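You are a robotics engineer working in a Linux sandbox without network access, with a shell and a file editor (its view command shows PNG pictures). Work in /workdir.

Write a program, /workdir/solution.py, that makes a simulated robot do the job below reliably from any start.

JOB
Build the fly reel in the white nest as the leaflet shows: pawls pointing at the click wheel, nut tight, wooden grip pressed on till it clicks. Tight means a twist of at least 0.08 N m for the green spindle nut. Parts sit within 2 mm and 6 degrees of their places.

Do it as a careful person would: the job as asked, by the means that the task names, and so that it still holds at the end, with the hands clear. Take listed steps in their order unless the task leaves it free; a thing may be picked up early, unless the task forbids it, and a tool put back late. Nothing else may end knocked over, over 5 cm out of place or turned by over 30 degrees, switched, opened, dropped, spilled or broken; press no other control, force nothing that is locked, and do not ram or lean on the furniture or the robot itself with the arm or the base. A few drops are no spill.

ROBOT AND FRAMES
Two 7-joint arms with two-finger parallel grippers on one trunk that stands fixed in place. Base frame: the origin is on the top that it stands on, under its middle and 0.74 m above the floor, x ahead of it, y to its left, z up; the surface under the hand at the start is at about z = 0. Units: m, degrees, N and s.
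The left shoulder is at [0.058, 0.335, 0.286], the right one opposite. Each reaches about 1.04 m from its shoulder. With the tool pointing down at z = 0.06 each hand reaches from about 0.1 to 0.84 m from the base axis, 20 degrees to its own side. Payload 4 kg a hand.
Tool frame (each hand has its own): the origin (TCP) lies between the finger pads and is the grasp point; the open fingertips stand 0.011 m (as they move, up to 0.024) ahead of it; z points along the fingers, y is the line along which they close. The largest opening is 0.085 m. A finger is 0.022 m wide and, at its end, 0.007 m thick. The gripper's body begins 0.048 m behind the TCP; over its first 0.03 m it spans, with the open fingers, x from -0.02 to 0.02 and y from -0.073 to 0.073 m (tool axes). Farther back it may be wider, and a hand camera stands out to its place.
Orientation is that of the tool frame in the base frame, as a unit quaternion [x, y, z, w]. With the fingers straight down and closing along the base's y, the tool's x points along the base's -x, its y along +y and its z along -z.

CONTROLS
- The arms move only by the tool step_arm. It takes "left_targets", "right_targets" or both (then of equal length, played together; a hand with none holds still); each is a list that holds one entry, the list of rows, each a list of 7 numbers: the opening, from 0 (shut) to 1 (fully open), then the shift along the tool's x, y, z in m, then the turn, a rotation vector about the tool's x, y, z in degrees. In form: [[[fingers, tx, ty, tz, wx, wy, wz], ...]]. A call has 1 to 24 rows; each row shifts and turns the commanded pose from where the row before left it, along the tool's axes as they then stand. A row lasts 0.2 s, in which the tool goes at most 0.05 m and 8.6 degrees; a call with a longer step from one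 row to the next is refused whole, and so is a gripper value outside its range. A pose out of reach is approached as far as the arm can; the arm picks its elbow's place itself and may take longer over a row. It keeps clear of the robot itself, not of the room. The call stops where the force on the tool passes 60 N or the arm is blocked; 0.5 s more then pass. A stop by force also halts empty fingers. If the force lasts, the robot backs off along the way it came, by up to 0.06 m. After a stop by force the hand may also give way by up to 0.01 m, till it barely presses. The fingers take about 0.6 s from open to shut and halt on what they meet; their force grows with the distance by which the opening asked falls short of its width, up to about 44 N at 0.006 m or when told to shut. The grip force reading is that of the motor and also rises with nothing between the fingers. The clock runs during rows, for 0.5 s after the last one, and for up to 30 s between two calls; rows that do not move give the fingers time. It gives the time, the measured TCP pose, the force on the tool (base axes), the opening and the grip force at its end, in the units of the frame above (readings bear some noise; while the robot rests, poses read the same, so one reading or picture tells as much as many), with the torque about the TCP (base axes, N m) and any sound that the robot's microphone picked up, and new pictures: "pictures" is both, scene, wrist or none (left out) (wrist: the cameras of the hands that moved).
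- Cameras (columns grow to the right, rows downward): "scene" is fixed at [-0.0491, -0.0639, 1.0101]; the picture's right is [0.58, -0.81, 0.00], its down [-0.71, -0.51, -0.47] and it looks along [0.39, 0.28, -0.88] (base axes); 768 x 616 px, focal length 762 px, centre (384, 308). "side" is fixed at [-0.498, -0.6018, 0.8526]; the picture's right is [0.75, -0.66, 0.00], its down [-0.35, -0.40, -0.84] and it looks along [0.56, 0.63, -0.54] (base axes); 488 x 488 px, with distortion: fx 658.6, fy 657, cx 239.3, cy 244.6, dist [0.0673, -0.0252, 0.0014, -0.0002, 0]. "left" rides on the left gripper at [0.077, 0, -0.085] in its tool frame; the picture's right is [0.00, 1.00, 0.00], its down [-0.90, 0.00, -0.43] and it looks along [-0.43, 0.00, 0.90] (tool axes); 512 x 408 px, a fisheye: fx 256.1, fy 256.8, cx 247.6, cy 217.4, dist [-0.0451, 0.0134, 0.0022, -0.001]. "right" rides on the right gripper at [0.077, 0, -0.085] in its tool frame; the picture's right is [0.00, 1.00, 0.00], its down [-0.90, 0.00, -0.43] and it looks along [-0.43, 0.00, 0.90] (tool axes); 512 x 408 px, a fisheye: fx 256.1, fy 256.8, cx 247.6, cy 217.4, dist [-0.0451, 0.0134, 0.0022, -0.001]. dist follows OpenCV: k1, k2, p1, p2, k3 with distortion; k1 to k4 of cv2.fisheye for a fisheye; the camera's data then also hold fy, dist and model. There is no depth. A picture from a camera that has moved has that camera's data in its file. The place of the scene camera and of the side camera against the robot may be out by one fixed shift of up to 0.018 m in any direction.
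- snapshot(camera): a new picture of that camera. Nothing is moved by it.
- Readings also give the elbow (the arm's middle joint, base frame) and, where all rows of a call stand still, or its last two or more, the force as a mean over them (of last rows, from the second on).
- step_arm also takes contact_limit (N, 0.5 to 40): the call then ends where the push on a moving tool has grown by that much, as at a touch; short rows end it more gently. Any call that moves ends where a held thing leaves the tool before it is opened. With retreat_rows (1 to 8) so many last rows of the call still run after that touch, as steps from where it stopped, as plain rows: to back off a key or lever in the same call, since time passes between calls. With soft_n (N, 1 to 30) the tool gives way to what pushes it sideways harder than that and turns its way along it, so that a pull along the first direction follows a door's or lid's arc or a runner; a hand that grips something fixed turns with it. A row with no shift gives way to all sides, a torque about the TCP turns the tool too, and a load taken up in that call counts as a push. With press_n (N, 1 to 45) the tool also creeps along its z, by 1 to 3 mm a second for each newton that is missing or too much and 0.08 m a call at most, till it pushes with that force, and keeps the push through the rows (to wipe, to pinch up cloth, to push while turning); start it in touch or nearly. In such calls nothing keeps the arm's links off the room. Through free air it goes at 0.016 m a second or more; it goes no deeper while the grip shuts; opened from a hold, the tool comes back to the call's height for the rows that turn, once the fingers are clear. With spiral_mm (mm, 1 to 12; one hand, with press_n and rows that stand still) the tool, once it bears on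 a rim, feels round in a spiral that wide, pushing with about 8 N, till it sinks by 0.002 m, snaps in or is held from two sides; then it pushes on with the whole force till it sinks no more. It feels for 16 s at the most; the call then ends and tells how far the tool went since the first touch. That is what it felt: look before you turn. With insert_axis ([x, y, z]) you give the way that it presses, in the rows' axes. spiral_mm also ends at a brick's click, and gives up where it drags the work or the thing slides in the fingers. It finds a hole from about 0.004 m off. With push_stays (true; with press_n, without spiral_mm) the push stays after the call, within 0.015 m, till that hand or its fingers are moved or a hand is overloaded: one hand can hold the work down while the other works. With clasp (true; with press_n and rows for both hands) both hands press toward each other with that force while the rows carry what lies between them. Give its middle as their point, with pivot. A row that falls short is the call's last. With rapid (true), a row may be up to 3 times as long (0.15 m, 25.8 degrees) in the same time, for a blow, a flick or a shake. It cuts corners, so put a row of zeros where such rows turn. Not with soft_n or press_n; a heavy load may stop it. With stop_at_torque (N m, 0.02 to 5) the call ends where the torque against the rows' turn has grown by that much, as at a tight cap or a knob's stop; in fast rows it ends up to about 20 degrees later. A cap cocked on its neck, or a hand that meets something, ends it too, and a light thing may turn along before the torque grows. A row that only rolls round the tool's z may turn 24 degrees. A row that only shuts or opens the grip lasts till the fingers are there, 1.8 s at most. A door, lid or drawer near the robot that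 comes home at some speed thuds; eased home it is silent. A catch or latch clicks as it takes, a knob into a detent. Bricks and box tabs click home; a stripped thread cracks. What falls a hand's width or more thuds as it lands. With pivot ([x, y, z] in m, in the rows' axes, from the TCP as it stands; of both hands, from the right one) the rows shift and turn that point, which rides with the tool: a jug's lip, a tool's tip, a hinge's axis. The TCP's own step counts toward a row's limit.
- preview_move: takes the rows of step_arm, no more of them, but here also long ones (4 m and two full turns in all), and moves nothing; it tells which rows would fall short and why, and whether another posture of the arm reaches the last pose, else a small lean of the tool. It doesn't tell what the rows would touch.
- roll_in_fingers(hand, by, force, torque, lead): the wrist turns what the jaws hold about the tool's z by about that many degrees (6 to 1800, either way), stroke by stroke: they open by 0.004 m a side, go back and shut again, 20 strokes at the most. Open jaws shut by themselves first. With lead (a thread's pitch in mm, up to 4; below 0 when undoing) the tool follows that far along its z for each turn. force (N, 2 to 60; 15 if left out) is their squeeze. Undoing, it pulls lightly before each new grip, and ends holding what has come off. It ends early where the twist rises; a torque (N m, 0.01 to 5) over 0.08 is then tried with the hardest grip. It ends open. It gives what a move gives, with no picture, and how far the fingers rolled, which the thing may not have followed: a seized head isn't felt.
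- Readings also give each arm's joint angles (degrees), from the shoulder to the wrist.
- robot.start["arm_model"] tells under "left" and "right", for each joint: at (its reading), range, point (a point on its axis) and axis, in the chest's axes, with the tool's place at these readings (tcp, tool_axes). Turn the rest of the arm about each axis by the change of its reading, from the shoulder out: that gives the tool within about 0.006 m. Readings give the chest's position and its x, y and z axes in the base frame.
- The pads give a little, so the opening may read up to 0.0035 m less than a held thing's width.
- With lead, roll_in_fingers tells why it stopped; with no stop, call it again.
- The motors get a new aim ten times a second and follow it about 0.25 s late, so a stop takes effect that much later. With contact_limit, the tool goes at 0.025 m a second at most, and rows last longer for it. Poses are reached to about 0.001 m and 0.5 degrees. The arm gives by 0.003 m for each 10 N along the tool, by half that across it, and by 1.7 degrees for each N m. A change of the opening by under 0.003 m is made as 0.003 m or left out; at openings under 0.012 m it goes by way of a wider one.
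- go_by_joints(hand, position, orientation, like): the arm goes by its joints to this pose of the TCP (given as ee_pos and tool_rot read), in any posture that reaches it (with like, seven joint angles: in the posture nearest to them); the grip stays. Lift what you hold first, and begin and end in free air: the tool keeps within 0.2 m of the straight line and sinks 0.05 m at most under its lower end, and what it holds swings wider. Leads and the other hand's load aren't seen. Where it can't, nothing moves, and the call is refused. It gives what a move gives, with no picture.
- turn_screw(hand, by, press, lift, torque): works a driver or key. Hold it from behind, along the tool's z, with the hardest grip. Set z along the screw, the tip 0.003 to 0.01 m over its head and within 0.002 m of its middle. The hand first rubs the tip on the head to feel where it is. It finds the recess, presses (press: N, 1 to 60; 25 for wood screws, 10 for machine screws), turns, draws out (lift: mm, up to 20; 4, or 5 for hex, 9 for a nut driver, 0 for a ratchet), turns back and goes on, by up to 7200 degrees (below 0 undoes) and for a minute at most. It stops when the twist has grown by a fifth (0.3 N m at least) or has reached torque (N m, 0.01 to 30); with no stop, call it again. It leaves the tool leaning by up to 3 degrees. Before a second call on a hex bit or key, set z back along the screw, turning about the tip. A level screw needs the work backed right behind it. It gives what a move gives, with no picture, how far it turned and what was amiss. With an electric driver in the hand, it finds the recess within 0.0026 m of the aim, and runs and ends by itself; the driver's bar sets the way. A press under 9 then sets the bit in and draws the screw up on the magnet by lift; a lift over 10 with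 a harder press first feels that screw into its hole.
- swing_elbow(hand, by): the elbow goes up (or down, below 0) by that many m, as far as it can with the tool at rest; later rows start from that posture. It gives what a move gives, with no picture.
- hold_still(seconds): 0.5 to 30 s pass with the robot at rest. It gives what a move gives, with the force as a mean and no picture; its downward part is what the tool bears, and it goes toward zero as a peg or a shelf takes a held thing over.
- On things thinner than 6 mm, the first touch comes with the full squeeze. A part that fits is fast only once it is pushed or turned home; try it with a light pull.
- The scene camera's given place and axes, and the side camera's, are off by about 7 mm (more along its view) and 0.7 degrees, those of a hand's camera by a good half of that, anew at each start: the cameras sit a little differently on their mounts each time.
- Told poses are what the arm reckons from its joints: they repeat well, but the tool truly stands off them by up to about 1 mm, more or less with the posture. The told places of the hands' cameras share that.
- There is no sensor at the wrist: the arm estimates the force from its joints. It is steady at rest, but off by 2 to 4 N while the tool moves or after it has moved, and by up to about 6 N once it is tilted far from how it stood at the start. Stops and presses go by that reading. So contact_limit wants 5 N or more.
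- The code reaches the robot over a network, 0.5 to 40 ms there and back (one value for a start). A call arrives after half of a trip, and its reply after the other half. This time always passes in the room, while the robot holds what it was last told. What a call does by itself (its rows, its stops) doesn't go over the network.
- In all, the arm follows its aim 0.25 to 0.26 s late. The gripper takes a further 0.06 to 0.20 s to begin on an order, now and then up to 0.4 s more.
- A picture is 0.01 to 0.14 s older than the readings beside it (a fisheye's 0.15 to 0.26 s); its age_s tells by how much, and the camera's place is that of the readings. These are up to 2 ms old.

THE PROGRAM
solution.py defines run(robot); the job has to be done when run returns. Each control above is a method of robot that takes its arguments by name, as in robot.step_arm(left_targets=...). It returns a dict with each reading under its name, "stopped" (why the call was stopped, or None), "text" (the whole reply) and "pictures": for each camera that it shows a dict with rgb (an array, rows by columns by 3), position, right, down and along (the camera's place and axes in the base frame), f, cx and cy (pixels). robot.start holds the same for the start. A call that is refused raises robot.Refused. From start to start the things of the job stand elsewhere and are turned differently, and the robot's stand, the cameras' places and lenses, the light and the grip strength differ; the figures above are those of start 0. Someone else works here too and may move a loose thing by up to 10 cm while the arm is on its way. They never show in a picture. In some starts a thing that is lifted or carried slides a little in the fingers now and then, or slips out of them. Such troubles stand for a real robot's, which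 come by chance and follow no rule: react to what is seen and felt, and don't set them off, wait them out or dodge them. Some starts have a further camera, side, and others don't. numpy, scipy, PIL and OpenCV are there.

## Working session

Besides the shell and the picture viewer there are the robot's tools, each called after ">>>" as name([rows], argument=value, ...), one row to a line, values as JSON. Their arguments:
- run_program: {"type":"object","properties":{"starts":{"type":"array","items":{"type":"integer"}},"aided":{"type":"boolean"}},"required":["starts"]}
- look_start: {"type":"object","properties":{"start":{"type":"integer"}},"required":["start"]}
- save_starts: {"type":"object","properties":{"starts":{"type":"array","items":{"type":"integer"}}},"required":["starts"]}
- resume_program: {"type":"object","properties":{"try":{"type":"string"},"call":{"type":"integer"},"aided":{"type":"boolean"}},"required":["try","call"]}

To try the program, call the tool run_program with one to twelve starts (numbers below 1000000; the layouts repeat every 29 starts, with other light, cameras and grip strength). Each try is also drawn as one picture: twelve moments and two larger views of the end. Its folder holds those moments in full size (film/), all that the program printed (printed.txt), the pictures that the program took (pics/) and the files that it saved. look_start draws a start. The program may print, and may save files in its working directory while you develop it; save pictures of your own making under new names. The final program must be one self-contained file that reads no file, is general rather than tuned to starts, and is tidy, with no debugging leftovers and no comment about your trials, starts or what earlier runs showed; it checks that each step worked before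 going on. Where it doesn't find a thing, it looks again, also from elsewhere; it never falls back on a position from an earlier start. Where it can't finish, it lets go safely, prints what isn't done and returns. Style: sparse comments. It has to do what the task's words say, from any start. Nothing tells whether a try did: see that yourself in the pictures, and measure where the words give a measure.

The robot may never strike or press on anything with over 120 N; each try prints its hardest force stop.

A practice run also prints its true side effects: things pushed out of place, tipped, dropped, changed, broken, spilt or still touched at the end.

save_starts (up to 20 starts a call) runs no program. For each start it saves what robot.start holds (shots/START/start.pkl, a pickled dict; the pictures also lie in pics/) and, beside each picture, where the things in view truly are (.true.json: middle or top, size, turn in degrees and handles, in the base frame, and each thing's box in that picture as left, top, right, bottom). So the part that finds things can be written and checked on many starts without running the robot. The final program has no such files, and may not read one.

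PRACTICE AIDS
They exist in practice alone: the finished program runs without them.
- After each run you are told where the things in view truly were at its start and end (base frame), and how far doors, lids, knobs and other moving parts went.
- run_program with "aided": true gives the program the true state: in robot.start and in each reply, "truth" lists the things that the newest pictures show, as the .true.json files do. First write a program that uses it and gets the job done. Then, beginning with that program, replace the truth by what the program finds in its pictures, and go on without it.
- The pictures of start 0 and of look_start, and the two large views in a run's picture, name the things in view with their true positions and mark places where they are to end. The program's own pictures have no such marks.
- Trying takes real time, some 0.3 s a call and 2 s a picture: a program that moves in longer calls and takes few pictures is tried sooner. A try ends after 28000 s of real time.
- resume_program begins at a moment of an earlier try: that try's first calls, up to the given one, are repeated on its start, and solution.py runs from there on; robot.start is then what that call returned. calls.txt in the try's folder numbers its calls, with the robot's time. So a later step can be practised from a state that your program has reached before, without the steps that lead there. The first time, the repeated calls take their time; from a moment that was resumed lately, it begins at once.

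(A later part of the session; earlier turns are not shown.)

```bash
cd /workdir && cat src/c_cell.py
```

```text
def hand_boxes(opening):
    """Middles and half sizes of boxes round the fingers, their links, the body, the wrist and the camera."""
    w, tip = opening / 2, tip_reach(opening)
    spans = [((-0.02, 0.02), (-0.073, 0.073), (-0.08, -0.048)), ((-0.045, 0.045), (-0.045, 0.045), (-0.3, -0.075)),
             ((0.03, 0.1), (-0.03, 0.03), (-0.12, -0.07))]
    for s, (half, thick, back, front) in itertools.product((1, -1), (
            (0.011, 0.0075, 0.014, 0), (0.0135, 0.02, 0.04, 0.014), (0.02, 0.04, 0.072, 0.04))):
        spans.append(((-half, half), (s * w, s * (w + thick)), (tip - back, tip - front)))
    return np.mean(spans, axis=2), np.ptp(spans, axis=2) / 2


def hand_gaps(pose, opening, points):
    """For the points near the hand, their distance from each of its boxes."""
    near = pose.inv() @ points[np.linalg.norm(points - pose @ [0, 0, -0.1], axis=1) < 0.22]
    middles, halves = hand_boxes(opening)
    return np.linalg.norm(np.maximum(np.abs(near[:, None] - middles) - halves, 0), axis=2)


def overhead(pose, z):
    """The pose taken up to this height, past the bar on the camera mast's foot."""
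    p = at_height(pose.p, z)
    if abs(p[1]) < 0.08:
        p[0] = max(p[0], 0.12)
    return Pose(p, pose.R)


def steep(p, like):
    """A hand pose at p, turned like the other but hardly leaning."""
    az, lean = hand_angles(like)
    return hand_pose(p, az, np.clip(lean, -15, 15))


def surroundings():
    """Points where the leaflets and the neighbouring kits may be, in the nest's axes; denser where it is likelier."""
    slopes = ((165, range(-210, 211, 15), 15), (165, (-280, -245, 245, 280), 35),
              (160, range(-500, -329, 15), 15), (115, range(340, 501, 15), 15))
    leaflets = [block([foot + z / 2], across, [z]) for foot, across, step in slopes for z in range(0, 280, step)]
    kits = [block(range(-240, 160, 15), range(-490, -410, 15), range(40, 201, 20)),
            block(range(-50, 130, 15), range(-400, -329, 14), [15]),
            block(range(-160, 70, 10), range(372, 500, 15), [25]), block(range(-300, -180, 15), range(365, 500, 15), [45])]
    return np.vstack(leaflets + kits)


class Cell:
    """Both arms and what is known of the table."""

    def __init__(self, robot):
        self.robot = robot
        self.arms = [Arm(robot, 'right'), Arm(robot, 'left')]
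        self.posts = [arm.shoulder for arm in self.arms] + [np.array([0.015, 0, 0])]
        self.nest = None
        self.parts = []
        self.built = []
        self.fallen = set()
        self.mirages = []
        self.fixed = self.around = None

    def set_nest(self, nest):
        along = range(-69, 70, 6)
        plate = [block(along, [-67, 67], [4]), block([-69, 69], along, [4])] + [ring(3, 12, at=peg, n=6) for peg in PEGS / MM]
        columns = [ring(55, *range(20, 360, 20), at=arm.shoulder[:2] / MM, n=20) for arm in self.arms]
        mast = [ring(48, 5, 20, 38, n=40), block(range(-3, 68, 7), range(-28, 29, 7), [82, 100]), ring(22, *range(120, 360, 20), n=10)]
        self.nest, self.fixed, self.around = nest, np.vstack([nest @ np.vstack(plate)] + columns + mast), nest @ surroundings()

    def obstacles(self, but=None):
        return np.vstack([self.fixed] + [part.pose @ part.kind.bulk for part in self.parts + self.built if part is not but])

    def awkward(self, arm, pose, opening, points):
        """A cost that grows as the hand at this pose nears things or the end of the wrist's turn."""
        if min(arm.slack(pose), arm.slack(overhead(pose, TRAVEL_Z))) < 0:
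            return math.inf
        sure, likely = (hand_gaps(pose, opening, cloud) for cloud in (points, self.around))
        wanted = np.array([0.015] * 3 + [0.005, 0.007, 0.01] * 2)
        tight = (1 - np.vstack([sure, likely]) / wanted).max(initial=0.0)
        hits = 20 * (sure < MM).any() + 2 * math.sqrt((likely < MM).any(1).sum())
        strain = max(0, abs(arm.twist(pose)) - 135) / 15 + max(0, 0.05 - arm.slack(pose)) * 30
        return 5 * tight + hits + strain

    def open_spot(self, arm, p):
        """The nearest place where the hand can turn right round."""
        spots = plan_grid(at_height(p, 0), 0.3, 0.01).reshape(-1, 3)
        reach = np.linalg.norm((spots - arm.shoulder)[:, :2], axis=1)
        good = (reach > 0.27) & (np.hypot(reach, p[2] + WRIST - arm.shoulder[2]) < 0.69) & (spots[:, 0] > 0.15)
        for post in self.posts:
            good &= np.linalg.norm((spots - post)[:, :2], axis=1) > 0.2
        if self.nest and p[2] < 0.3:
            u, v, _ = (self.nest.inv() @ spots).T
            good &= (u < 0.08) & (np.abs(v) < 0.27)
        cost = np.linalg.norm((spots - p)[:, :2], axis=1) + ~good
        return at_height(spots[cost.argmin()], p[2])

    def route(self, arm, goal, height=TRAVEL_Z, start=None):
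        """Up, out into the open, round with the hand nearly upright, and over to the goal."""
        fresh = start is None
        start = start or arm.aim
        top = max(height, goal.p[2])
        way = [overhead(start, max(height, start.p[2]))]
        out = self.open_spot(arm, way[0].p)
        spot = self.open_spot(arm, at_height(out, max(top, out[2])))
        turns = arm.turning(steep(spot, start), steep(goal.p, goal), fresh)
        if len(turns) > 1 or np.trace(start.R.T @ goal.R) < 2.9 or flat(goal.p - start.p) > 0.1:
            entry = self.open_spot(arm, at_height(goal.p, top))
            middle = self.open_spot(arm, (spot + entry) / 2)
            way += [steep(out, start), steep(spot, start), *turns, steep(middle, goal), steep(entry, goal)]
        way += [overhead(goal, top), goal]
        return [b for a, b in zip([start] + way, way)
                if b is goal or np.linalg.norm(a.p - b.p) > 0.002 or np.trace(a.R.T @ b.R) < 2.9999]

    def stand_by(self, arm, bearing=-50, height=TRAVEL_Z):
        """To a high pose, this far round to the arm's own side, where it can sort out its posture."""
        goal = hand_pose(at_height(arm.shoulder + 0.5 * toward(bearing * arm.sign), 0.35), (bearing + 45) * arm.sign)
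        there = arm.move(*self.route(arm, goal, height))
        for back in (0.0, 0.1, 0.2):
            if not there and arm.pose.p[2] < 0.3:
                homeward = at_height(arm.pose.p, max(height, arm.pose.p[2])) + [0.05, back * arm.sign, 0]
                arm.move(steep(self.open_spot(arm, homeward), arm.aim))
                there = arm.move(*self.route(arm, goal, height))
        if (not there or arm.cramped) and arm.pose.p[2] > 0.3:
            arm.unwind(goal)

    def park(self, arm):
        if not arm.parked:
            self.stand_by(arm, 70)
            arm.parked = True

    def use(self, arm):
        for other in self.arms:
            if other is not arm:
                self.park(other)
        if arm.parked or arm.wrist_over:
            self.stand_by(arm)
        if arm.nest:
            # The two arms reckon the nest's place a little differently.
            for part in self.built:
                part.pose = arm.nest @ self.nest.inv() @ part.pose
            self.nest = arm.nest

    def travel(self, arm, goal, height=TRAVEL_Z):
        """Goes to the goal, from a fresh posture if need be, and looks."""
        if not arm.move(*self.route(arm, goal, height), look=True):
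            self.stand_by(arm, height=height)
            if not arm.move(*self.route(arm, goal, height), look=True):
                raise Again('the hand did not get there')
        return arm.view()

    def look_from(self, arm, goal):
        if arm.slack(goal) < 0:
            return None
        way = self.route(arm, goal)
        return arm.look(*way) if arm.can_follow(way) else None

    def seek_nest(self):
        for arm, y in itertools.product(self.arms, (0.12, -0.05, 0.25)):
            self.use(arm)
            view = self.look_from(arm, hand_pose([0.33, y, 0.3], 180))
            self.nest = view and find_nest(view)
            if self.nest:
                return
        raise Trouble('the white nest was not found')

    def calibrate(self, arm):
        self.use(arm)
        spot = self.open_spot(arm, at_height(self.nest.p, 0.1))
        ahead = heading(spot - arm.shoulder)
        views = []
        for extra in (0.0, 0.05):
            for twist, y, lean in ((140, 0, 0), (70, 0.06, 0), (0, 0, 0), (0, -0.06, 0), (-70, 0, -20), (-140, 0, 0)):
                p = self.open_spot(arm, spot + [0, y, abs(y) + extra])
                view = self.look_from(arm, hand_pose(p, ahead - arm.sign * twist, lean))
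                views += [view] if view else []
            fits = [fit_mount(views, placed(self.nest.p, self.nest.yaw + k)) for k in (0, 90)]
            fits = [fit for fit in fits if fit]
            if fits and min(fit[2] for fit in fits) < 0.7:
                break
        else:
            raise Trouble(f'the {arm.side} camera could not be set on the nest')
        arm.fix, nest, _ = min(fits, key=lambda fit: fit[2])
        for view in views:
            view.pose = nudged(view.told, arm.fix)
        arm.nest = max((placed(nest.p, wrap(nest.yaw + k)) for k in (0, 180)), key=lambda n: peg_shade(views, n))
        face = arm.nest @ plan_grid(UP * PLATE_TOP, 0.04, 0.004)
        white = np.median([np.median(view.sample(face), axis=(0, 1)) for view in views], axis=0)
        arm.gains = np.array([200.0, 200.0, 190.0]) / white
        self.set_nest(arm.nest)
        print(arm.side, 'fix', arm.fix[:3] * 1000, np.degrees(arm.fix[3:]), 'nest', arm.nest.p, arm.nest.yaw, min(f[2] for f in fits), len(views))  # dev

    def look_over(self, arm, p, height=0.22, lean=0.0, azimuths=(180, 140, 220, 90, 270)):
        self.use(arm)
        arm.opening = 0.085
        for az in azimuths:
            goal = hand_pose(at_height(p, height), az, lean)
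            view = abs(arm.twist(goal)) < 160 and self.look_from(arm, goal)
            if view:
                return view
        return None

    def overviews(self, arm, **options):
        for v, u in ((-0.2, 0.07), (-0.2, -0.1), (0.0, -0.1), (0.0, 0.07), (0.2, 0.07), (0.2, -0.1)):
            p = self.nest @ [u, v, 0]
            if (p[1] > 0.24) == (arm.side == 'left'):
                p[0] = max(p[0], 0.3 if arm.side == 'left' else 0.25)
                view = self.look_over(arm, p, lean=0 if u > 0 else -20, **options)
                if view:
                    yield view

    def level(self, p):
        """The height of what a part would lie on at this place."""
        for part in self.built[::-1]:
            if part.kind in (FRAME, SPOOL) and flat(p - part.pose.p) < part.kind.radius:
                return part.pose.p[2] + (FLOOR if part.kind is FRAME else SPOOL.top)
        u, v, _ = self.nest.inv() @ p
        return PLATE_TOP if abs(u) < 0.069 and abs(v) < 0.067 else 0.0

    def perched(self, part):
        return part.pose.p[2] > self.level(part.pose.p) + 2 * MM

    def may_lie_at(self, p):
        u, v, _ = self.nest.inv() @ p
        return (u < 0.165 and abs(v) < 0.39 and abs(self.level(p) - p[2]) < 2 * MM
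                and min(flat(p - post) for post in self.posts) > 0.04)

    def outlying(self, part):
        return abs((self.nest.inv() @ part.pose.p)[1]) > 0.315

    def mistaken(self, part):
        return sum(old.kind.name == part.kind.name and flat(old.pose.p - part.pose.p) < 0.02 for old in self.mirages)

    def doubt(self, part):
        return 0.3 * (self.outlying(part) + self.mistaken(part)) + 0.1 * (part.kind in FALLEN) - part.score

    def is_free(self, part, others):
        """Whether the sighting is not just a screw, one of the others or a fitted part that looks like it."""
        screws = [Part(SCREW, placed(p)) for p in self.nest @ SCREWS]
        alike = [other for other in self.built + screws
                 if other.kind.name == part.kind.name or not {other.kind.name, part.kind.name} & {PAWL.name, SPRING.name}]
        return not any(overlap(other, part) for other in others + alike
                       if other.kind not in (FRAME, SPOOL) or part.pose.p[2] < other.pose.p[2] + 2 * MM)

    def sightings(self, kind, view, centre, half):
        kind = AS_LAID_OUT[kind.name]
        fallen = [other for other in FALLEN if other.name == kind.name and kind.name in self.fallen]
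        spots = []
        for posture in [kind] + fallen:
            spots += spot(posture, view, at_height(centre, 0), half)
            for z in {PLATE_TOP, self.level(self.nest.p)}:
                spots += [p for p in spot(posture, view, at_height(self.nest.p, z), 0.08) if flat(p - centre) < half]
        found = [replace(identify(kind, view, p, fallen), slant=(view.pose.p - p) / (view.pose.p[2] - p[2] - kind.top))
                 for p in spots if self.may_lie_at(p)]
        return [part for part in found if part.kind is not RUSTY and part.score > part.kind.least
                and not (part.kind in fallen and self.outlying(part))]

    def take_stock(self, views, needed):
        """Picks the best sighting for each part that is needed, the large and the brightly coloured ones first."""
        self.parts = []
        for kind in sorted(dict.fromkeys(needed), key=lambda kind: (kind in (GRIP, BEARING), -kind.radius)):
            found = [part for view in views for part in self.sightings(kind, view, view.pose.p, 0.26)]
            chosen = []
            for part in sorted(found, key=self.doubt):
                if len(chosen) < needed.count(kind) and self.is_free(part, self.parts + chosen):
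                    chosen.append(replace(part, pose=perch(part, views)) if part.pose.p[2] else part)
            self.parts += chosen
        print('stock', len(self.parts), '/', len(needed), [(part.kind.name[:4], *np.round(part.pose.p * 1000).astype(int).tolist(), round(part.score, 2)) for part in self.parts])  # dev

    def survey(self, needed):
        """Looks the table over for the needed parts, from other places too until the first of them is seen."""
        views = []
        for height, azimuths in ((0.22, (180, 140, 220, 90, 270)), (0.15, (120, 240, 60, 300)), (0.17, (0, 300, 60, 240))):
            for arm in sorted(self.arms, key=lambda arm: arm.parked):
                if not arm.nest:
                    self.calibrate(arm)
                views += self.overviews(arm, height=height, azimuths=azimuths)
            self.take_stock(views, needed)
            for view in views[-6:] if self.built else []: keep(view, 'survey', FRAME, self.nest)  # dev
            doubts = [self.doubt(part) for part in self.parts if part.kind.name == needed[0].name]
            if len(doubts) == needed.count(needed[0]) and max(doubts) < -0.3:
                return
        if not doubts:
            raise Trouble(f'no {needed[0].name} is to be seen')

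    def find_again(self, part, view, shaded=False):
        """Updates the part's pose from a picture, also if it has been moved; tells whether it was seen."""
        there = Part(part.kind, *fit(part.kind, [view], part.pose, 0.004, 180 if part.kind is PAWL else 12))
        sure = there.score > part.kind.least + 0.1
        found = [there] if there.score > part.kind.least * (0.5 if shaded else 0.8) else []
        fallen = part.kind.name in self.fallen and not self.perched(part)
        if fallen or not sure or part.kind in (FRAME, SPOOL, LYING_GRIP) and not self.perched(part):
            others = [other for other in self.parts if other is not part]
            sighted = [seen for seen in self.sightings(part.kind, view, part.pose.p, 0.014 if sure else 0.14)
                       if self.is_free(seen, others)]
            found = sighted if fallen and sighted else found + sighted
        if found:
            best = max(found, key=lambda seen: seen.score - 2 * flat(seen.pose.p - part.pose.p))
            print('  seen', (best.pose.p - part.pose.p)[:2] * 1000, round(wrap(best.pose.yaw - part.pose.yaw), 1), round(best.score, 2))  # dev
            if best.kind in ALIKE_BOTH_WAYS and abs(wrap(best.pose.yaw - part.pose.yaw)) > 90:
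                best.pose = best.pose @ HALF_TURN
            if best.kind is SPOOL:
                best.pose = pin_side(view, best.pose)
            part.kind, part.pose = best.kind, polish(PAWL, view, best.pose) if best.kind is PAWL else best.pose
        return bool(found)
```

```bash
cd /workdir && sed -n 1,330p src/d_job.py
```

```text
TOUCH = 7
LEANS = (0, -15, 15, -30, 30, -45, 45)


@dataclass
class Hold:
    """The hand's pose in a part's axes, the width between the fingers, and how unhandy that is."""
    pose: Pose
    width: float
    cost: float = 0.0
    room: float = 0.012

    @property
    def opening(self):
        return self.width + self.room


@dataclass
class Grasp:
    """A part in the fingers, with its pose in the hand's axes."""
    arm: Arm
    part: Part
    held: Pose
    width: float


def plain_hold(kind, side, lean):
    """A leaning hand takes the part near the fingertips' low corner."""
    pose = hand_pose([0, 0, 0], side, lean)
    low = 1.0 if lean >= 0 else -1.0
    z = kind.hold_z if not lean or kind.hold_z > 0.01 else 0.0013
    corner = [kind.hold_x, kind.hold_y, z] + low * toward(side) * max(0.011 * (1 - abs(lean) / 35), -0.002)
    corner -= kind.hold_back * toward(side) * np.sign(toward(side)[0]) * (not lean)
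    cost = abs(lean) / 15 + abs(wrap(side - kind.sides[0])) / 200 * (len(kind.sides) < 24)
    return Hold(pose.shifted(corner - pose @ [0.011 * low, 0, tip_reach(kind.width)]), kind.width, cost)


def plain_holds(kind, leans=(0,)):
    return [plain_hold(kind, side, lean) for lean in leans for side in kind.sides]


def spare_holds(kind):
    """Holds that are good enough to get a part out of a tight place: leaning, off centre, high, narrow or elsewhere on it."""
    small, along = kind.radius < 0.02, kind.points[:, 0]
    sides = (0, 15, -15, 30, -30) if kind is PAWL else kind.sides
    ways = [replace(kind, hold_back=0.0, sides=sorted({(side + turn) % 360 for side in sides for turn in (0, 180)}))]
    if small and kind.turns:
        ways.append(replace(ways[0], width=np.ptp(along), hold_x=(along.min() + along.max()) / 2, hold_y=0.0, hold_z=0.002,
                            sides=(90, 270)))
    if kind is SPRING:
        ways += [replace(kind, width=0.0016, hold_x=x, hold_z=0.002, sides=(0, 180)) for x in (0.025, 0.038)]
    holds = []
    for way in ways:
        variants = plain_holds(way, LEANS[1:] if small else LEANS[1:5])
        for hold, x, z, room in itertools.product(plain_holds(way), (0, -0.007, 0.007),
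                                                  {0, max(0, 0.0055 - way.hold_z)}, (0.012, 0.004)):
            variants.append(Hold(raised(hold.pose @ placed([x, 0, 0]), z), hold.width,
                                 hold.cost + 200 * abs(x) + 1000 * z + 400 * (0.012 - room), room))
        holds += [replace(hold, cost=hold.cost + (way is not ways[0])) for hold in variants]
    return holds


def carry_height(kind):
    return TRAVEL_Z + max(0.0, kind.hold_z - 0.005)


class Handler(Cell):
    """Picks parts up, carries them and puts them down."""

    def __init__(self, robot):
        super().__init__(robot)
        self.grasp = None

    def options(self, arm, part, targets, holds, limit):
        """Holds and targets for this arm, the handiest first."""
        points = self.obstacles(part)
        picks = []
        for hold in holds:
            pick = part.pose @ hold.pose
            tried = sum(np.linalg.norm(pick.p - old.p) < 0.006 and np.trace(pick.R.T @ old.R) > 2.95 for old in part.failed)
            picks.append((hold.cost + 4 * tried + self.awkward(arm, pick, hold.opening, points), hold))
        found = []
        for cost, hold in sorted((pick for pick in picks if pick[0] < limit), key=lambda pick: pick[0])[:24]:
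            twist = arm.twist(part.pose @ hold.pose)
            cost += abs(twist - arm.twist(arm.aim)) / 600
            puts = [cost + self.awkward(arm, put, hold.width + 0.006, points) + abs(arm.twist(put) - twist) / 300
                    for put in (target @ hold.pose for target in targets)]
            handy = [i for i in np.argsort(puts)[:3] if puts[i] < limit]
            found += [(puts[handy[0]] + 1.5 * arm.parked, hold, handy)] if handy else []
        return sorted(found, key=lambda option: option[0])

    def workable(self, arm, part, targets, options):
        """The first of the options that the arm can go through."""
        height = carry_height(part.kind)
        for cost, hold, handy in options:
            arm.opening = hold.opening
            pick = part.pose @ hold.pose
            way = self.route(arm, pick, height)
            for i in handy if arm.can_follow(way) else []:
                if arm.can_follow(way + self.route(arm, targets[i] @ hold.pose, height, pick)):
                    print('plan', part.kind.name, arm.side, np.round(hand_angles(pick)), np.round(hand_angles(targets[i] @ hold.pose)), hold.pose.p * 1000, round(hold.width * 1000), round(cost, 1), np.round(arm.joints))  # dev
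                    return arm, hold, i
        return None

    def plan(self, part, targets, holds, limit):
        """An arm, a hold and a target's index such that the part can be both taken and put."""
        options = {arm: self.options(arm, part, targets, holds, limit) for arm in self.arms}
        for arm in sorted(filter(options.get, self.arms), key=lambda arm: options[arm][0][0]):
            self.use(arm)
            found = self.workable(arm, part, targets, options[arm])
            if not found and arm.pose.p[2] < 0.3:
                self.stand_by(arm)
                found = self.workable(arm, part, targets, options[arm])
            if found:
                return found
        return None

    def lose(self, part, why):
        self.grasp = None
        self.parts = []
        self.fallen.add(part.kind.name)
        raise Again(why)

    def take(self, arm, part, hold):
        """Grips the part where it lies and notes its pose in the hand's axes."""
        kind, expected = part.kind, part.pose
        arm.opening = hold.width + 0.012
        for near in (False, True):
            pick = part.pose @ hold.pose
            view = (arm.look(raised(pick, kind.bulk[:, 2].max() - kind.hold_z + 0.008), contact_limit=TOUCH) if near else
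                    self.travel(arm, overhead(pick, carry_height(kind)), carry_height(kind)))
            if not self.find_again(part, view, near):
                self.mirages += [] if near else [part]
                self.lose(part, 'it was not where it had been seen')
            keep(view, 'take', part.kind, part.pose)  # dev
            if not kind.turns:
                part.pose = placed(part.pose.p, expected.yaw)
            if part.kind is not kind or flat(part.pose.p - expected.p) > 0.008 or abs(wrap(part.pose.yaw - expected.yaw)) > 20:
                raise Again('it lay elsewhere')
        pick = part.pose @ hold.pose
        part.failed.append(pick)
        if hold.opening < arm.opening:
            arm.jaws(hold.opening)
        arm.move(Pose(at_height(pick.p, arm.aim.p[2]), pick.R), pick, step=0.004, contact_limit=TOUCH)
        print('  down', (arm.pose.p - pick.p) * 1000, bool(arm.reply['stopped']), arm.force)  # dev
        if arm.pose.p[2] > pick.p[2] + 0.002:
            raise Again('the fingers met something')
        arm.jaws(0.0, look=True)
        view = arm.view()
        pose, score = self.fit_held(part, view, part.pose, 0.003)
        keep(view, 'closed', part.kind, pose)  # dev
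        held = view.hand.inv() @ pose
        print('  closed', arm.width, round(score, 2), (hold.pose @ held).p * 1000, round((hold.pose @ held).yaw, 1))  # dev
        if abs(arm.width - hold.width) > min(0.0022, 0.7 * hold.width) or score < 0.08:
            arm.jaws(hold.opening)
            raise Again('the fingers did not get it')
        part.pose, part.score = pose, score
        part.failed.pop()
        self.grasp = Grasp(arm, part, held, hold.width)

    def fit_held(self, part, view, expected, span):
        near, far = (fit(part.kind, [view], expected, reach, 10, backlit=True) for reach in (0.0004, span))
        pose, score = far if far[1] > 1.25 * near[1] + 0.02 else near
        if part.kind is PAWL and abs(wrap(pose.yaw - expected.yaw)) < 8:
            # The fingers shade a pawl too much to tell small turns.
            pose = Pose(pose.p, expected.R)
        return pose, score

    def check_width(self):
        arm = self.grasp.arm
        if arm.width < self.grasp.width - 0.005 or 'left the tool' in str(arm.reply['stopped']):
            self.lose(self.grasp.part, 'it slipped out of the fingers')

    def check_hold(self, view):
        """Looks at how the part sits in the fingers; tells whether it has stayed put."""
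        part, held = self.grasp.part, self.grasp.held
        pose, score = self.fit_held(part, view, view.hand @ held, 0.006)
        keep(view, 'hover', part.kind, pose)  # dev
        now = view.hand.inv() @ pose
        slid = held.inv() @ now
        print('  carried', self.grasp.arm.width, round(score, 2), slid.p * 1000, round(slid.yaw, 1))  # dev
        self.check_width()
        firm = flat(slid.p) < 0.0013 and abs(slid.yaw) < 8 and score > min(0.45 * part.score, 0.2)
        if firm:
            self.grasp.held = now
        return firm

    def carry(self, over):
        """Takes the held part to this pose and gives the picture from there."""
        arm, part = self.grasp.arm, self.grasp.part
        goal, height = over @ self.grasp.held.inv(), carry_height(part.kind)
        arm.move(raised(arm.aim, 0.012), step=0.006)
        self.check_width()
        there = arm.move(*self.route(arm, goal, height), look=True)
        self.check_width()
        return arm.view() if there else self.travel(arm, goal, height)

    def lower(self, pose, touch=TOUCH):
        """Lowers the held part towards the pose till it touches; gives how far above the pose it stopped."""
        arm = self.grasp.arm
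        goal = pose @ self.grasp.held.inv()
        arm.move(Pose(at_height(goal.p, arm.aim.p[2] - 0.002), goal.R), rest=1)
        arm.move(goal, step=0.003, contact_limit=touch)
        print('  lowered', (arm.pose.p - goal.p) * 1000, bool(arm.reply['stopped']), arm.force, arm.heard)  # dev
        self.check_width()
        return arm.pose.p[2] - goal.p[2]

    def let_go(self, room=0.006):
        arm = self.grasp.arm
        arm.ease()
        arm.jaws(self.grasp.width + room)
        self.grasp = None

    def step_back(self, arm, rise=0.04):
        return arm.look(raised(arm.aim, 0.01), raised(arm.aim, rise))

    def set_down(self, target, kind=None):
        """Stands the held part on the table; kind and target tell how it stands there."""
        arm, part = self.grasp.arm, self.grasp.part
        self.check_hold(self.carry(raised(target, 0.02)))
        self.lower(raised(target, -0.003), 5)
        self.let_go()
        part.kind, part.pose = (kind, placed(at_height(target @ (UP * part.kind.radius), 0))) if kind else (part.kind, target)
        view = self.step_back(arm)
        keep(view, 'down', part.kind, part.pose)  # dev
        if not self.find_again(part, view, not kind):
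            self.lose(part, 'it did not stay where it was put')

    def free_spots(self, part):
        """Poses on clear table, in easy reach of both arms if that can be."""
        points = np.vstack([self.obstacles(part), self.around])
        points = points[points[:, 2] < 0.07, :2]
        spots = self.nest @ block(range(-200, 101, 15), range(-270, 271, 15), [0])
        room = cKDTree(points).query(spots[:, :2])[0] - part.kind.extent
        arms = sum(np.abs(np.linalg.norm((spots - arm.shoulder)[:, :2], axis=1) - 0.48) < 0.19 for arm in self.arms)
        good = (room > 0.012) & (arms > 0) & (np.abs(self.nest.inv() @ spots).max(1) > 0.07)
        for post in self.posts:
            good &= np.linalg.norm((spots - post)[:, :2], axis=1) > 0.19
        cost = (np.linalg.norm(spots - part.pose.p, axis=1) + np.linalg.norm(spots - self.nest.p, axis=1)
                - 5 * np.minimum(room, 0.045) - 0.3 * arms)
        chosen = []
        for p in spots[good][cost[good].argsort()]:
            if len(chosen) < 5 and all(flat(p - other) > 0.05 for other in chosen):
                chosen.append(p)
        return [placed(p, yaw) for p in chosen for yaw in range(0, 360, 30)]

    def set_aside(self):
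        """Puts the held part down on clear table, or else back where it came from."""
        arm, part, hold = self.grasp.arm, self.grasp.part, self.grasp.held.inv()
        points, height = self.obstacles(part), carry_height(part.kind)
        cost = lambda spot_: (self.awkward(arm, spot_ @ hold, self.grasp.width + 0.012, points) + 10 * flat(spot_.p - arm.aim.p)
                              + abs(arm.twist(spot_ @ hold) - arm.twist(arm.aim)) / 300)
        handy = [spot_ for spot_ in sorted(self.free_spots(part), key=cost)[:6] if cost(spot_) < 20]
        self.set_down(next((spot_ for spot_ in handy if arm.can_follow(self.route(arm, spot_ @ hold, height))), part.pose))

    def fetch(self, part, targets, holds):
        """Brings a part that lies awkwardly to a clear spot from which one of the holds takes it to a target."""
        points = self.obstacles(part)
        puts = [(hold.cost + min(self.awkward(arm, target @ hold.pose, hold.width + 0.006, points) for target in targets),
                 arm, hold) for arm in self.arms for hold in holds]
        least = min(put[0] for put in puts)
        spots = [spot_ for spot_ in self.free_spots(part) if all(flat(spot_.p - old) > 0.02 for old in part.stops)
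                 and any(cost < least + 2 and self.awkward(arm, spot_ @ hold.pose, hold.opening, points) < 1
                         for cost, arm, hold in puts)]
        plan = spots and self.plan(part, spots, spare_holds(part.kind), 20)
        if not plan and self.mistaken(part):
            raise Trouble(f'the {part.kind.name} lies out of reach')
        if not plan:
            self.mirages.append(part)
            self.lose(part, 'it seemed to lie out of reach')
        arm, hold, i = plan
        self.take(arm, part, hold)
        self.set_down(spots[i])
        part.stops.append(part.pose.p)
        raise Again('it had to be moved first')

    def pick_for(self, part, targets, holds=None):
        """Takes the part in a way that suits one of the targets; gives that target's index."""
        holds = holds or plain_holds(part.kind)
        arm, hold, i = not self.perched(part) and self.plan(part, targets, holds, 10) or self.fetch(part, targets, holds)
        self.take(arm, part, hold)
        return i

    def stand_up(self, part):
        kind = part.kind
        lean, shift, turn, result = kind.righting
        tilt = Pose(-UP * (kind.points @ rot_y(-turn).T)[:, 2].min(), rot_y(-turn))
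        targets = [spot_ @ tilt for spot_ in self.free_spots(part)]
        hold = plain_hold(replace(kind, hold_x=kind.hold_x + shift), kind.sides[0], lean)
        self.set_down(targets[self.pick_for(part, targets, [replace(hold, cost=1.5)])], result)
        raise Again('it had to be stood up first')

    def poise(self, arm, top, gap):
        """Brings the fingertips, this far apart, just over the height top."""
        arm.move(Pose(at_height(arm.aim.p, top + tip_reach(gap) + 0.003), arm.aim.R))
        arm.spread(gap)

    def drag_round(self, arm, top, pivot, by):
        """Turns a part about an upright axis by the friction of the shut fingertips on its top."""
        touch = Pose(top + UP * tip_reach(0.0), arm.aim.R)
        arm.jaws(0.0)
        arm.move(raised(touch, 0.02), raised(touch, 0.004))
        arm.move(raised(touch, -0.0025), step=0.002, contact_limit=12)
        print('  touched', (arm.pose.p - touch.p) * 1000, bool(arm.reply['stopped']), arm.force)  # dev
        n = math.ceil(abs(by) / 5)
        arm.move(*(placed(pivot, by * (k + 1) / n) @ placed(-pivot) @ arm.aim for k in range(n)), rest=2, loaded=True)


ORDER = [FRAME, WHEEL, PAWL, PAWL, SPRING, SPRING, BEARING, SPACER, BEARING, SPOOL, NUT, GRIP]

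# Heights over the frame's underside, and for the grip over the spool's.
SPINDLE_TOP = 60.6 * MM
PIN_TOP = 13.5 * MM
STACK = {1: 5.3 * MM, 6: 12.5 * MM, 7: 20.5 * MM, 8: 34.5 * MM, 9: 15 * MM}
HUB_TOP = 36 * MM
SPOOL_TURN = -90
NUT_START, NUT_SEAT = 58.5 * MM, 52.7 * MM
GRIP_SEAT, GRIP_PIN_TOP = 27.5 * MM, 40 * MM
PINNED = {kind: [place, HALF_TURN @ place]
          for kind, place in ((PAWL, placed(PAWL_PIN + UP * FLOOR, 90)), (SPRING, placed(SPRING_POST + UP * FLOOR)))}
NARROW = 3.3 * MM  # how far the fingers can open between a pawl and the pins beside it


def any_turn(p):
    return [placed(p, yaw) for yaw in range(0, 360, 15)]


class Job(Handler):
```

```bash
cd /workdir && sed -n 331,600p src/d_job.py; cat src/dev_keep.py; cat x_drop.py
```

```text
    """The leaflet's steps."""

    def locate(self, base, view):
        """Updates the pose of the frame or the spool, unless it is mostly hidden."""
        pose, score = fit(base.kind, [view], base.pose, 0.003, 2 if base.kind is FRAME else 12)
        keep(view, 'base', base.kind, pose)  # dev
        print('  base', (base.pose.inv() @ pose).p[:2] * 1000, round(wrap(pose.yaw - base.pose.yaw), 2), round(score, 2))  # dev
        if score > 0.17:
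            # Against the small parts, the frame's outline fits a little too far from the camera.
            base.pose = pose.shifted(0.0007 * toward(hand_angles(view.hand)[0])) if base.kind is FRAME else pin_side(view, pose)

    def bring(self, part, base, places, tip):
        """Fetches a part and holds it over the pin whose tip is at this height; gives its place there."""
        guided = {PAWL: 0.005, SPRING: 0.003}.get(part.kind, MM)
        place = places[self.pick_for(part, [raised(base.pose @ place, guided) for place in places])]
        view = self.carry(raised(base.pose @ place, tip - place.p[2] + 0.012))
        if not self.check_hold(view):
            raise Again('it slid in the fingers')
        if part.kind is not SPOOL:
            before = base.pose @ place.p
            self.locate(base, view)
            if flat(base.pose @ place.p - before) > 0.012:
                raise Again('its pin is elsewhere')
        return place

    def thread(self, part, base, places, tip, drop=-0.002):
        """Lowers a part over its pin; gives its place and how far above it it stopped."""
        place = self.bring(part, base, places, tip)
        arm, seat, missed = self.grasp.arm, base.pose @ place, tip - place.p[2] - 0.0025
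        arm.heard = ''
        high = self.lower(raised(seat, drop)) + drop
        if high > (0.02 if part.kind is SPOOL else missed):
            arm.feel_round()
            self.check_width()
            high = (arm.pose @ self.grasp.held).p[2] - seat.p[2]
            if high > missed:
                raise Again('it missed its pin')
            arm.move(raised(arm.aim, drop - high), step=0.003, contact_limit=TOUCH)
            high = (arm.pose @ self.grasp.held).p[2] - seat.p[2]
        return place, high

    def inspect(self, part, base, place, view):
        """Finds the part that was put at this place; gives how far off it is, in m and degrees."""
        part.pose, part.score = fit(part.kind, [view], base.pose @ place, 0.003, 15)
        if part.kind is PAWL:
            part.pose = polish(PAWL, view, part.pose)
        off = (base.pose @ place).inv() @ part.pose
        keep(view, 'placed', part.kind, part.pose)  # dev
        print('  placed', off.p[:2] * 1000, round(off.yaw, 1), round(part.score, 2))  # dev
        return (flat(off.p), off.yaw) if part.score > 0.5 * part.kind.least else (math.inf, 0.0)

    def put_frame(self, part):
        self.pick_for(part, [self.nest @ placed(SEAT)], plain_holds(FRAME, LEANS[:5]))
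        arm, seat = self.grasp.arm, self.nest @ placed(SEAT)
        if not self.check_hold(self.carry(raised(seat, 0.025))):
            raise Again('it slid in the fingers')
        if self.lower(raised(seat, -0.003)) > 0.0055:
            raise Again('it met the pegs')
        self.let_go()
        off, turn = self.inspect(part, Part(FRAME, self.nest), placed(SEAT), self.step_back(arm, 0.05))
        if off > 0.002 or abs(turn) > 4:
            raise Again('it did not settle between the pegs')

    def press_home(self, arm, part, seat, high):
        """Pushes a part down the spindle with a fingertip on either side; gives how far above its seat it ends."""
        top = seat.p[2] + (HUB_TOP if part.kind is SPOOL else part.kind.top)
        for _ in range(4):
            self.poise(arm, top + high, np.clip(part.kind.width - 0.006, 0.01, 0.014))
            missing = arm.press(top, lambda missing, gain, push: missing < 0.0013 and gain < MM and push > 12)
            arm.jaws(part.kind.width + 0.008, look=True)
            if missing < 0.002:
                return missing
            pose, score = fit(part.kind, [arm.view()], raised(seat, missing), 0.003)
            across = arm.aim.R[:, 1]
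            print('  stuck', (pose.p - arm.aim.p) @ arm.aim.R * 1000, score)  # dev
            arm.move(raised(arm.aim, 0.003))
            if score > 0.5 * part.kind.least:
                arm.move(arm.aim.shifted(across * (across @ (pose.p - arm.aim.p))))
        raise Trouble(f'the {part.kind.name} stays {missing / MM:.0f} mm above its seat')

    def put_on_spindle(self, part):
        frame, seat = self.built[0], UP * STACK[len(self.built)]
        place, high = self.thread(part, frame, [placed(seat, SPOOL_TURN)] if part.kind is SPOOL else any_turn(seat), SPINDLE_TOP)
        arm, tight = self.grasp.arm, high > 0.0015
        if tight and part.kind is BEARING:
            # Started while it is still held, it does not cock on the spindle.
            deepest = arm.aim.p[2] - 0.015
            arm.press((frame.pose @ seat)[2] + 0.006, lambda missing, gain, push: missing < 0 or arm.aim.p[2] < deepest)
        self.let_go()
        if tight or part.kind is BEARING:
            high = self.press_home(arm, part, frame.pose @ place, max(high, 0))
        view = self.step_back(arm, 0.1 - arm.aim.p[2] + 0.02 * (part.kind is SPOOL))
        if part.kind is not SPOOL:
            self.locate(frame, view)
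        seen = self.inspect(part, frame, place, view)[0] < 0.004
        if high < -0.003 or not (seen or part.kind is BEARING):
            self.lose(part, 'it is not on the spindle')
        if not seen:
            part.pose = frame.pose @ place

    def put_on_pin(self, part):
        frame = self.built[0]
        places = [place for place in PINNED[part.kind]
                  if all(flat((frame.pose @ place).p - other.pose.p) > 0.005 for other in self.built)]
        place, _ = self.thread(part, frame, places, PIN_TOP, 0.0005 if part.kind is PAWL else 0.002)
        arm = self.grasp.arm
        self.let_go(NARROW if part.kind is PAWL else 0.006)
        view = self.step_back(arm, 0.095 - arm.aim.p[2])
        self.locate(frame, view)
        off, turn = self.inspect(part, frame, place, view)
        if off > 0.0028:
            self.lose(part, 'it is not on its pin')
        if abs(self.aim_pawl(part, place, turn) if part.kind is PAWL else turn) > 4:
            raise Again('it does not point the right way')

    def aim_pawl(self, pawl, place, turn):
        """Turns a pawl on its pin with the fingertips' corners till it points at the wheel; gives how far it is off."""
        frame = self.built[0]
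        holds = [Hold(raised(plain_hold(PAWL, side, 30 if side > 90 else -30).pose, 0.003), PAWL.width, room=0.005)
                 for side in (165, 180, 150, 195, -25, 25)]
        for _ in range(3):
            plan = abs(turn) > 3 and self.plan(pawl, [frame.pose @ place], holds, 20)
            if not plan:
                break
            arm, hold, _ = plan
            self.travel(arm, overhead(pawl.pose @ hold.pose, TRAVEL_Z))
            self.inspect(pawl, frame, place, arm.look(raised(pawl.pose @ hold.pose, 0.012), contact_limit=TOUCH))
            pick = pawl.pose @ hold.pose
            arm.settle(raised(pick, 0.006))
            arm.move(pick, step=0.003, contact_limit=TOUCH)
            print('  regrip', (arm.pose.p - pick.p) * 1000, bool(arm.reply['stopped']), arm.force, arm.width)  # dev
            if arm.pose.p[2] < pick.p[2] + 0.0015:
                arm.jaws(0.0)
                arm.move(pawl.pose @ placed([0, 0, 0], -turn) @ hold.pose, rest=1, loaded=True)
                arm.jaws(hold.opening)
            view = self.step_back(arm, 0.095 - arm.aim.p[2])
            self.locate(frame, view)
            turn = self.inspect(pawl, frame, place, view)[1]
        return turn

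    def check_pawls(self):
        """A part that fell may have struck the pawls; the spool is about to cover them."""
        frame = self.built[0]
        for pawl in self.built[2:4]:
            view = self.look_over(self.arms[1], frame.pose.p, 0.12, azimuths=(0, 180, 30, -30))
            if view:
                self.locate(frame, view)
                place = min(PINNED[PAWL], key=lambda place: flat((frame.pose @ place).p - pawl.pose.p))
                pawl.pose = polish(PAWL, view, fit(PAWL, [view], frame.pose @ place, 0.003, 180)[0])
                print('  pawl', wrap(pawl.pose.yaw - (frame.pose @ place).yaw))  # dev
                if abs(self.aim_pawl(pawl, place, wrap(pawl.pose.yaw - (frame.pose @ place).yaw))) > 6:
                    raise Trouble('a pawl no longer points at the click wheel')

    def put_nut(self, part):
        spool, below = self.built[-1], STACK[9]
        place = self.bring(part, spool, any_turn(UP * (NUT_START - below)), SPINDLE_TOP - below + 0.006)
        arm, on_thread, turned = self.grasp.arm, spool.pose @ place @ self.grasp.held.inv(), 0.0
        # If it took the thread in a firm grip, it would jolt the reel and swing the pawls.
        arm.settle(raised(on_thread, 0.004))
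        print('  settled', (arm.pose.p - on_thread.p) * 1000); keep(arm.view(), 'release', NUT, arm.pose @ self.grasp.held); was = (arm.pose @ self.grasp.held).p  # dev
        self.let_go()
        if self.inspect(part, spool, place, arm.look(on_thread))[0] > 0.003:
            self.lose(part, 'it fell off the spindle')
        print('  snapped by', (part.pose.p - was) @ arm.pose.R * 1000); start = arm.pose.p[2]  # dev
        arm.move(Pose(at_height((part.pose.p + spool.pose.p) / 2, on_thread.p[2]), on_thread.R))
        for _ in range(4):
            arm.follow(self.robot.roll_in_fingers(hand=arm.side, by=1080, force=15, torque=0.15, lead=0.9))
            arm.opening = arm.width
            turned += arm.reply.get('fingers rolled', 0)
            print('  rolled', extras(arm.reply), round((start - arm.pose.p[2]) * 1000, 1))  # dev
            if arm.reply['stopped']:
                break
        tight = 'twist' in str(arm.reply['stopped'])
        arm.jaws(part.kind.width + 0.01)
        view = self.step_back(arm)
        self.locate(spool, view)
        if self.inspect(part, spool, placed(UP * (NUT_SEAT - below)), view)[0] > 0.006:
            self.lose(part, 'it fell off the spindle')
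        if not tight or turned < 1200:
            raise Trouble('the nut did not run down tight')

    def put_grip(self, part):
        spool = self.built[-2]
        place, high = self.thread(part, spool, any_turn(GRIP_PIN + UP * GRIP_SEAT), GRIP_PIN_TOP)
        arm = self.grasp.arm
        self.let_go()
        top = (spool.pose @ place).p[2] + GRIP_LENGTH
        self.poise(arm, top + high, 0.0)
        arm.press(top, lambda missing, gain, push: 'snap' in arm.heard and gain < MM and push > 8)
        for _ in range(3):
            view = self.step_back(arm, 0.03)
            self.locate(spool, view)
            if self.inspect(part, spool, place, view)[0] > 0.004:
                self.lose(part, 'it is not on its pin')
            if 'snap' not in arm.heard:
                raise Trouble('the grip did not click')
            turn = wrap(self.built[0].pose.yaw + SPOOL_TURN - spool.pose.yaw)
            print('  spool off', turn)  # dev
            if abs(turn) < 2:
                break
            self.drag_round(arm, spool.pose @ (place.p + UP * GRIP_LENGTH), spool.pose.p, turn)

    def step(self, needed):
        kind = needed[0]
        if not any(part.kind.name == kind.name for part in self.parts):
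            self.survey(needed)
        part = min((part for part in self.parts if part.kind.name == kind.name), key=lambda part: flat(part.pose.p - self.nest.p))
        if len(part.failed) > 3:
            self.mirages.append(part)
            self.lose(part, 'it could not be gripped')
        if part.kind.righting:
            self.stand_up(part)
        if kind is SPOOL and self.fallen:
            self.check_pawls()
        steps = {FRAME: self.put_frame, PAWL: self.put_on_pin, SPRING: self.put_on_pin, NUT: self.put_nut, GRIP: self.put_grip}
        steps.get(kind, self.put_on_spindle)(part)
        self.parts.remove(part)
        self.built.append(part)

    def build(self):
        self.seek_nest()
        while len(self.built) < len(ORDER):
            needed = ORDER[len(self.built):]
            for _ in range(16):
                try:
                    dump_job(self, needed[0].name)  # dev
                    if self.grasp:
                        self.set_aside()
                    self.step(needed)
                    break
                except Again as why:
                    print(f'The {needed[0].name} once more: {why}.')
            else:
                raise Trouble(f'the {needed[0].name} could not be fitted')

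    def withdraw(self):
        """Frees the hands and takes them away from the work."""
        if self.grasp:
            try:
                self.set_aside()
            except Again as why:
                print(f'While putting the part down: {why}.')
        for arm in self.arms:
            self.park(arm)


def run(robot):
    robot = Counted(robot)  # dev
    job = Job(robot)
    if load_job(job): job.seek_nest = lambda: None  # dev
    try:
        job.build()
        print('The fly reel is built.')
    except Trouble as trouble:
        print(f'Not done: {trouble}. Still to fit:', ', '.join(kind.name for kind in ORDER[len(job.built):]))
    finally:  # dev
        dev_end()  # dev
    job.withdraw()


import pickle, base64, zlib
np.set_printoptions(precision=2, suppress=True, linewidth=200)
KEPT, STATES = [], []
RESUME = None
def keep(v, tag, kind, pose):
    d = dict(v.__dict__); d['gains'] = np.ones(3); d['rgb'] = np.clip(v.rgb, 0, 255).astype(np.uint8)
    for k in ('told', 'pose', 'hand'): d[k] = (d[k].p, d[k].R)
    KEPT.append((tag, [n for n, k in globals().items() if k is kind][0], (pose.p, pose.R), d))
class Counted:
    def __init__(self, robot): self.r, self.n, self.start = robot, 0, robot.start
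    def __getattr__(self, name):
        f = getattr(self.r, name)
        if name == 'Refused': return f
        def call(**k):
            self.n += 1
            return f(**k)
        return call
import io
def dump_job(job, label):
    class P(pickle.Pickler):
        def persistent_id(self, o):
            if isinstance(o, Counted): return 'robot'
            if isinstance(o, Kind) or isinstance(o, type) and o.__module__ == __name__:
                return [n for n, k in globals().items() if k is o][0]
            if isinstance(o, dict) and 'time_s' in o: return 'reply'
            if isinstance(o, View): return 'none'
    b = io.BytesIO(); P(b).dump({k: v for k, v in job.__dict__.items() if k != 'seek_nest'})
    STATES.append((label, job.robot.n, b.getvalue()))
    print('== state', len(STATES) - 1, label, 'call', job.robot.n)
def load_job(job):
    if not RESUME: return False
    class U(pickle.Unpickler):
        def persistent_load(self, n):
            return {'robot': job.robot, 'reply': job.robot.start, 'none': None}[n] if n in ('robot', 'reply', 'none') else globals()[n]
    job.robot.n = RESUME[0]
    old = U(io.BytesIO(zlib.decompress(base64.b64decode(RESUME[1])))).load()
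    for new_arm, old_arm in zip(job.arms, old['arms']):
        for k, v in new_arm.__dict__.items(): old_arm.__dict__.setdefault(k, v)
    job.__dict__.update(old)
    for part in job.parts: part.__dict__.setdefault('stops', [])
    return True
def dev_end():
    pickle.dump(KEPT, open('kept.pkl', 'wb')); pickle.dump(STATES, open('states.pkl', 'wb'))
def extras(reply):
    return {k: v for k, v in reply.items() if v is not None and not k.startswith(('truth', 'time_s', 'left_', 'chest', 'text', 'pictures', 'right_', 'right joints', 'left joints', 'stopped in'))}
import builtins
LOG = []
def print(*a):
    t = ' '.join(map(str, a)); LOG.append(t)
    if t.startswith(('The ', 'Not ', 'While')) and not t.endswith(('stood up first.',)): builtins.print(t)
_end = dev_end
def dev_end():
    _end(); open('log.txt', 'w').write('\n'.join(LOG) + '\n')
def verdict():
    T = next((d['truth'] for *_, d in KEPT[::-1] if d.get('truth')), None)
    F = [t for t in T or [] if t['name'] == 'fly reel frame']
    if not F: return
    F = F[0]; fp = placed(at_height(F['centre'], 0) - 0.008 * toward(F['yaw'] + 90), F['yaw'] + 90)
    want = {'bronze click wheel': [(0, 0, 15.3)], 'red pawl': [(0, 21.2, 14), (0, -21.2, 14)], 'pawl spring': [(4, 31.2, 14), (-4, -31.2, 14)],
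            'small spool bearing': [(0, 0, 23), (0, 0, 45)], 'brass bearing spacer': [(0, 0, 34)], 'fly reel spool': [(0, 0, 41)],
            'green spindle nut': [(0, 0, 66)], 'wooden grip': [(0, -38.2, 61.3)]}
    out, n = [], 0
    for t in T:
        if t['name'] in want:
            n += 1
            d = min(np.linalg.norm(fp.inv() @ t['centre'] * 1000 - w) for w in want[t['name']])
            yaw = abs(wrap(2 * (t['yaw'] - F['yaw'])) / 2) if 'pawl' in t['name'] else abs(wrap(t['yaw'] - F['yaw'])) if t['name'] == 'fly reel spool' else 0
            if d > 1.6 or yaw > 3.5 or t['tilt'] > 3: out.append((t['name'], round(d, 1), yaw, t['tilt']))
    print('The verdict:', n, 'seen; frame z', F['centre'][2], 'tilt', F['tilt'], 'odd:', out)
_end2 = dev_end
def dev_end():
    verdict(); _end2()

DROP = {'steps': (1, 3, 4, 5, 6, 7, 8, 10, 11), 'done': set(), 'rng': None}
_carry = Handler.carry
def carry(self, over):
    n = len(self.built)
    if DROP['rng'] is None: DROP['rng'] = np.random.default_rng(int(abs(self.nest.p[0] * 1e7)))
    if n in DROP['steps'] and n not in DROP['done'] and flat(over.p - self.nest.p) < 0.06:
        DROP['done'].add(n); rng = DROP['rng']
        arm, part = self.grasp.arm, self.grasp.part
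        goal = over @ self.grasp.held.inv()
        way = toward(heading(goal.p - arm.aim.p) + rng.uniform(-30, 30))
        back = rng.uniform(0.012, 0.07)
        p = at_height(goal.p - way * back, max(carry_height(part.kind), goal.p[2]))
        arm.move(raised(arm.aim, 0.012), step=0.006)
        arm.move(*self.route(arm, Pose(p, goal.R), carry_height(part.kind)))
        arm.jaws(self.grasp.width + 0.012); arm.jaws(0.0, look=True)
        T = [t for t in arm.reply.get('truth') or [] if part.kind.name.split()[-1] == t['name'].split()[-1] and 'centre' in t]
        t = min(T, key=lambda t: min([-flat(np.array(t['centre']) - b.pose.p) for b in self.built if b.kind is part.kind] + [0]) * 0 + flat(np.array(t['centre']) - p), default=None)
        print('The DROP', part.kind.name, (self.nest.inv() @ p * 1000).round(), [((self.nest.inv() @ t['centre'] * 1000).round().tolist(), t['tilt']) for t in T if flat(np.array(t['centre']) - p) < 0.12])
        self.check_width()
    return _carry(self, over)
Handler.carry = carry
```

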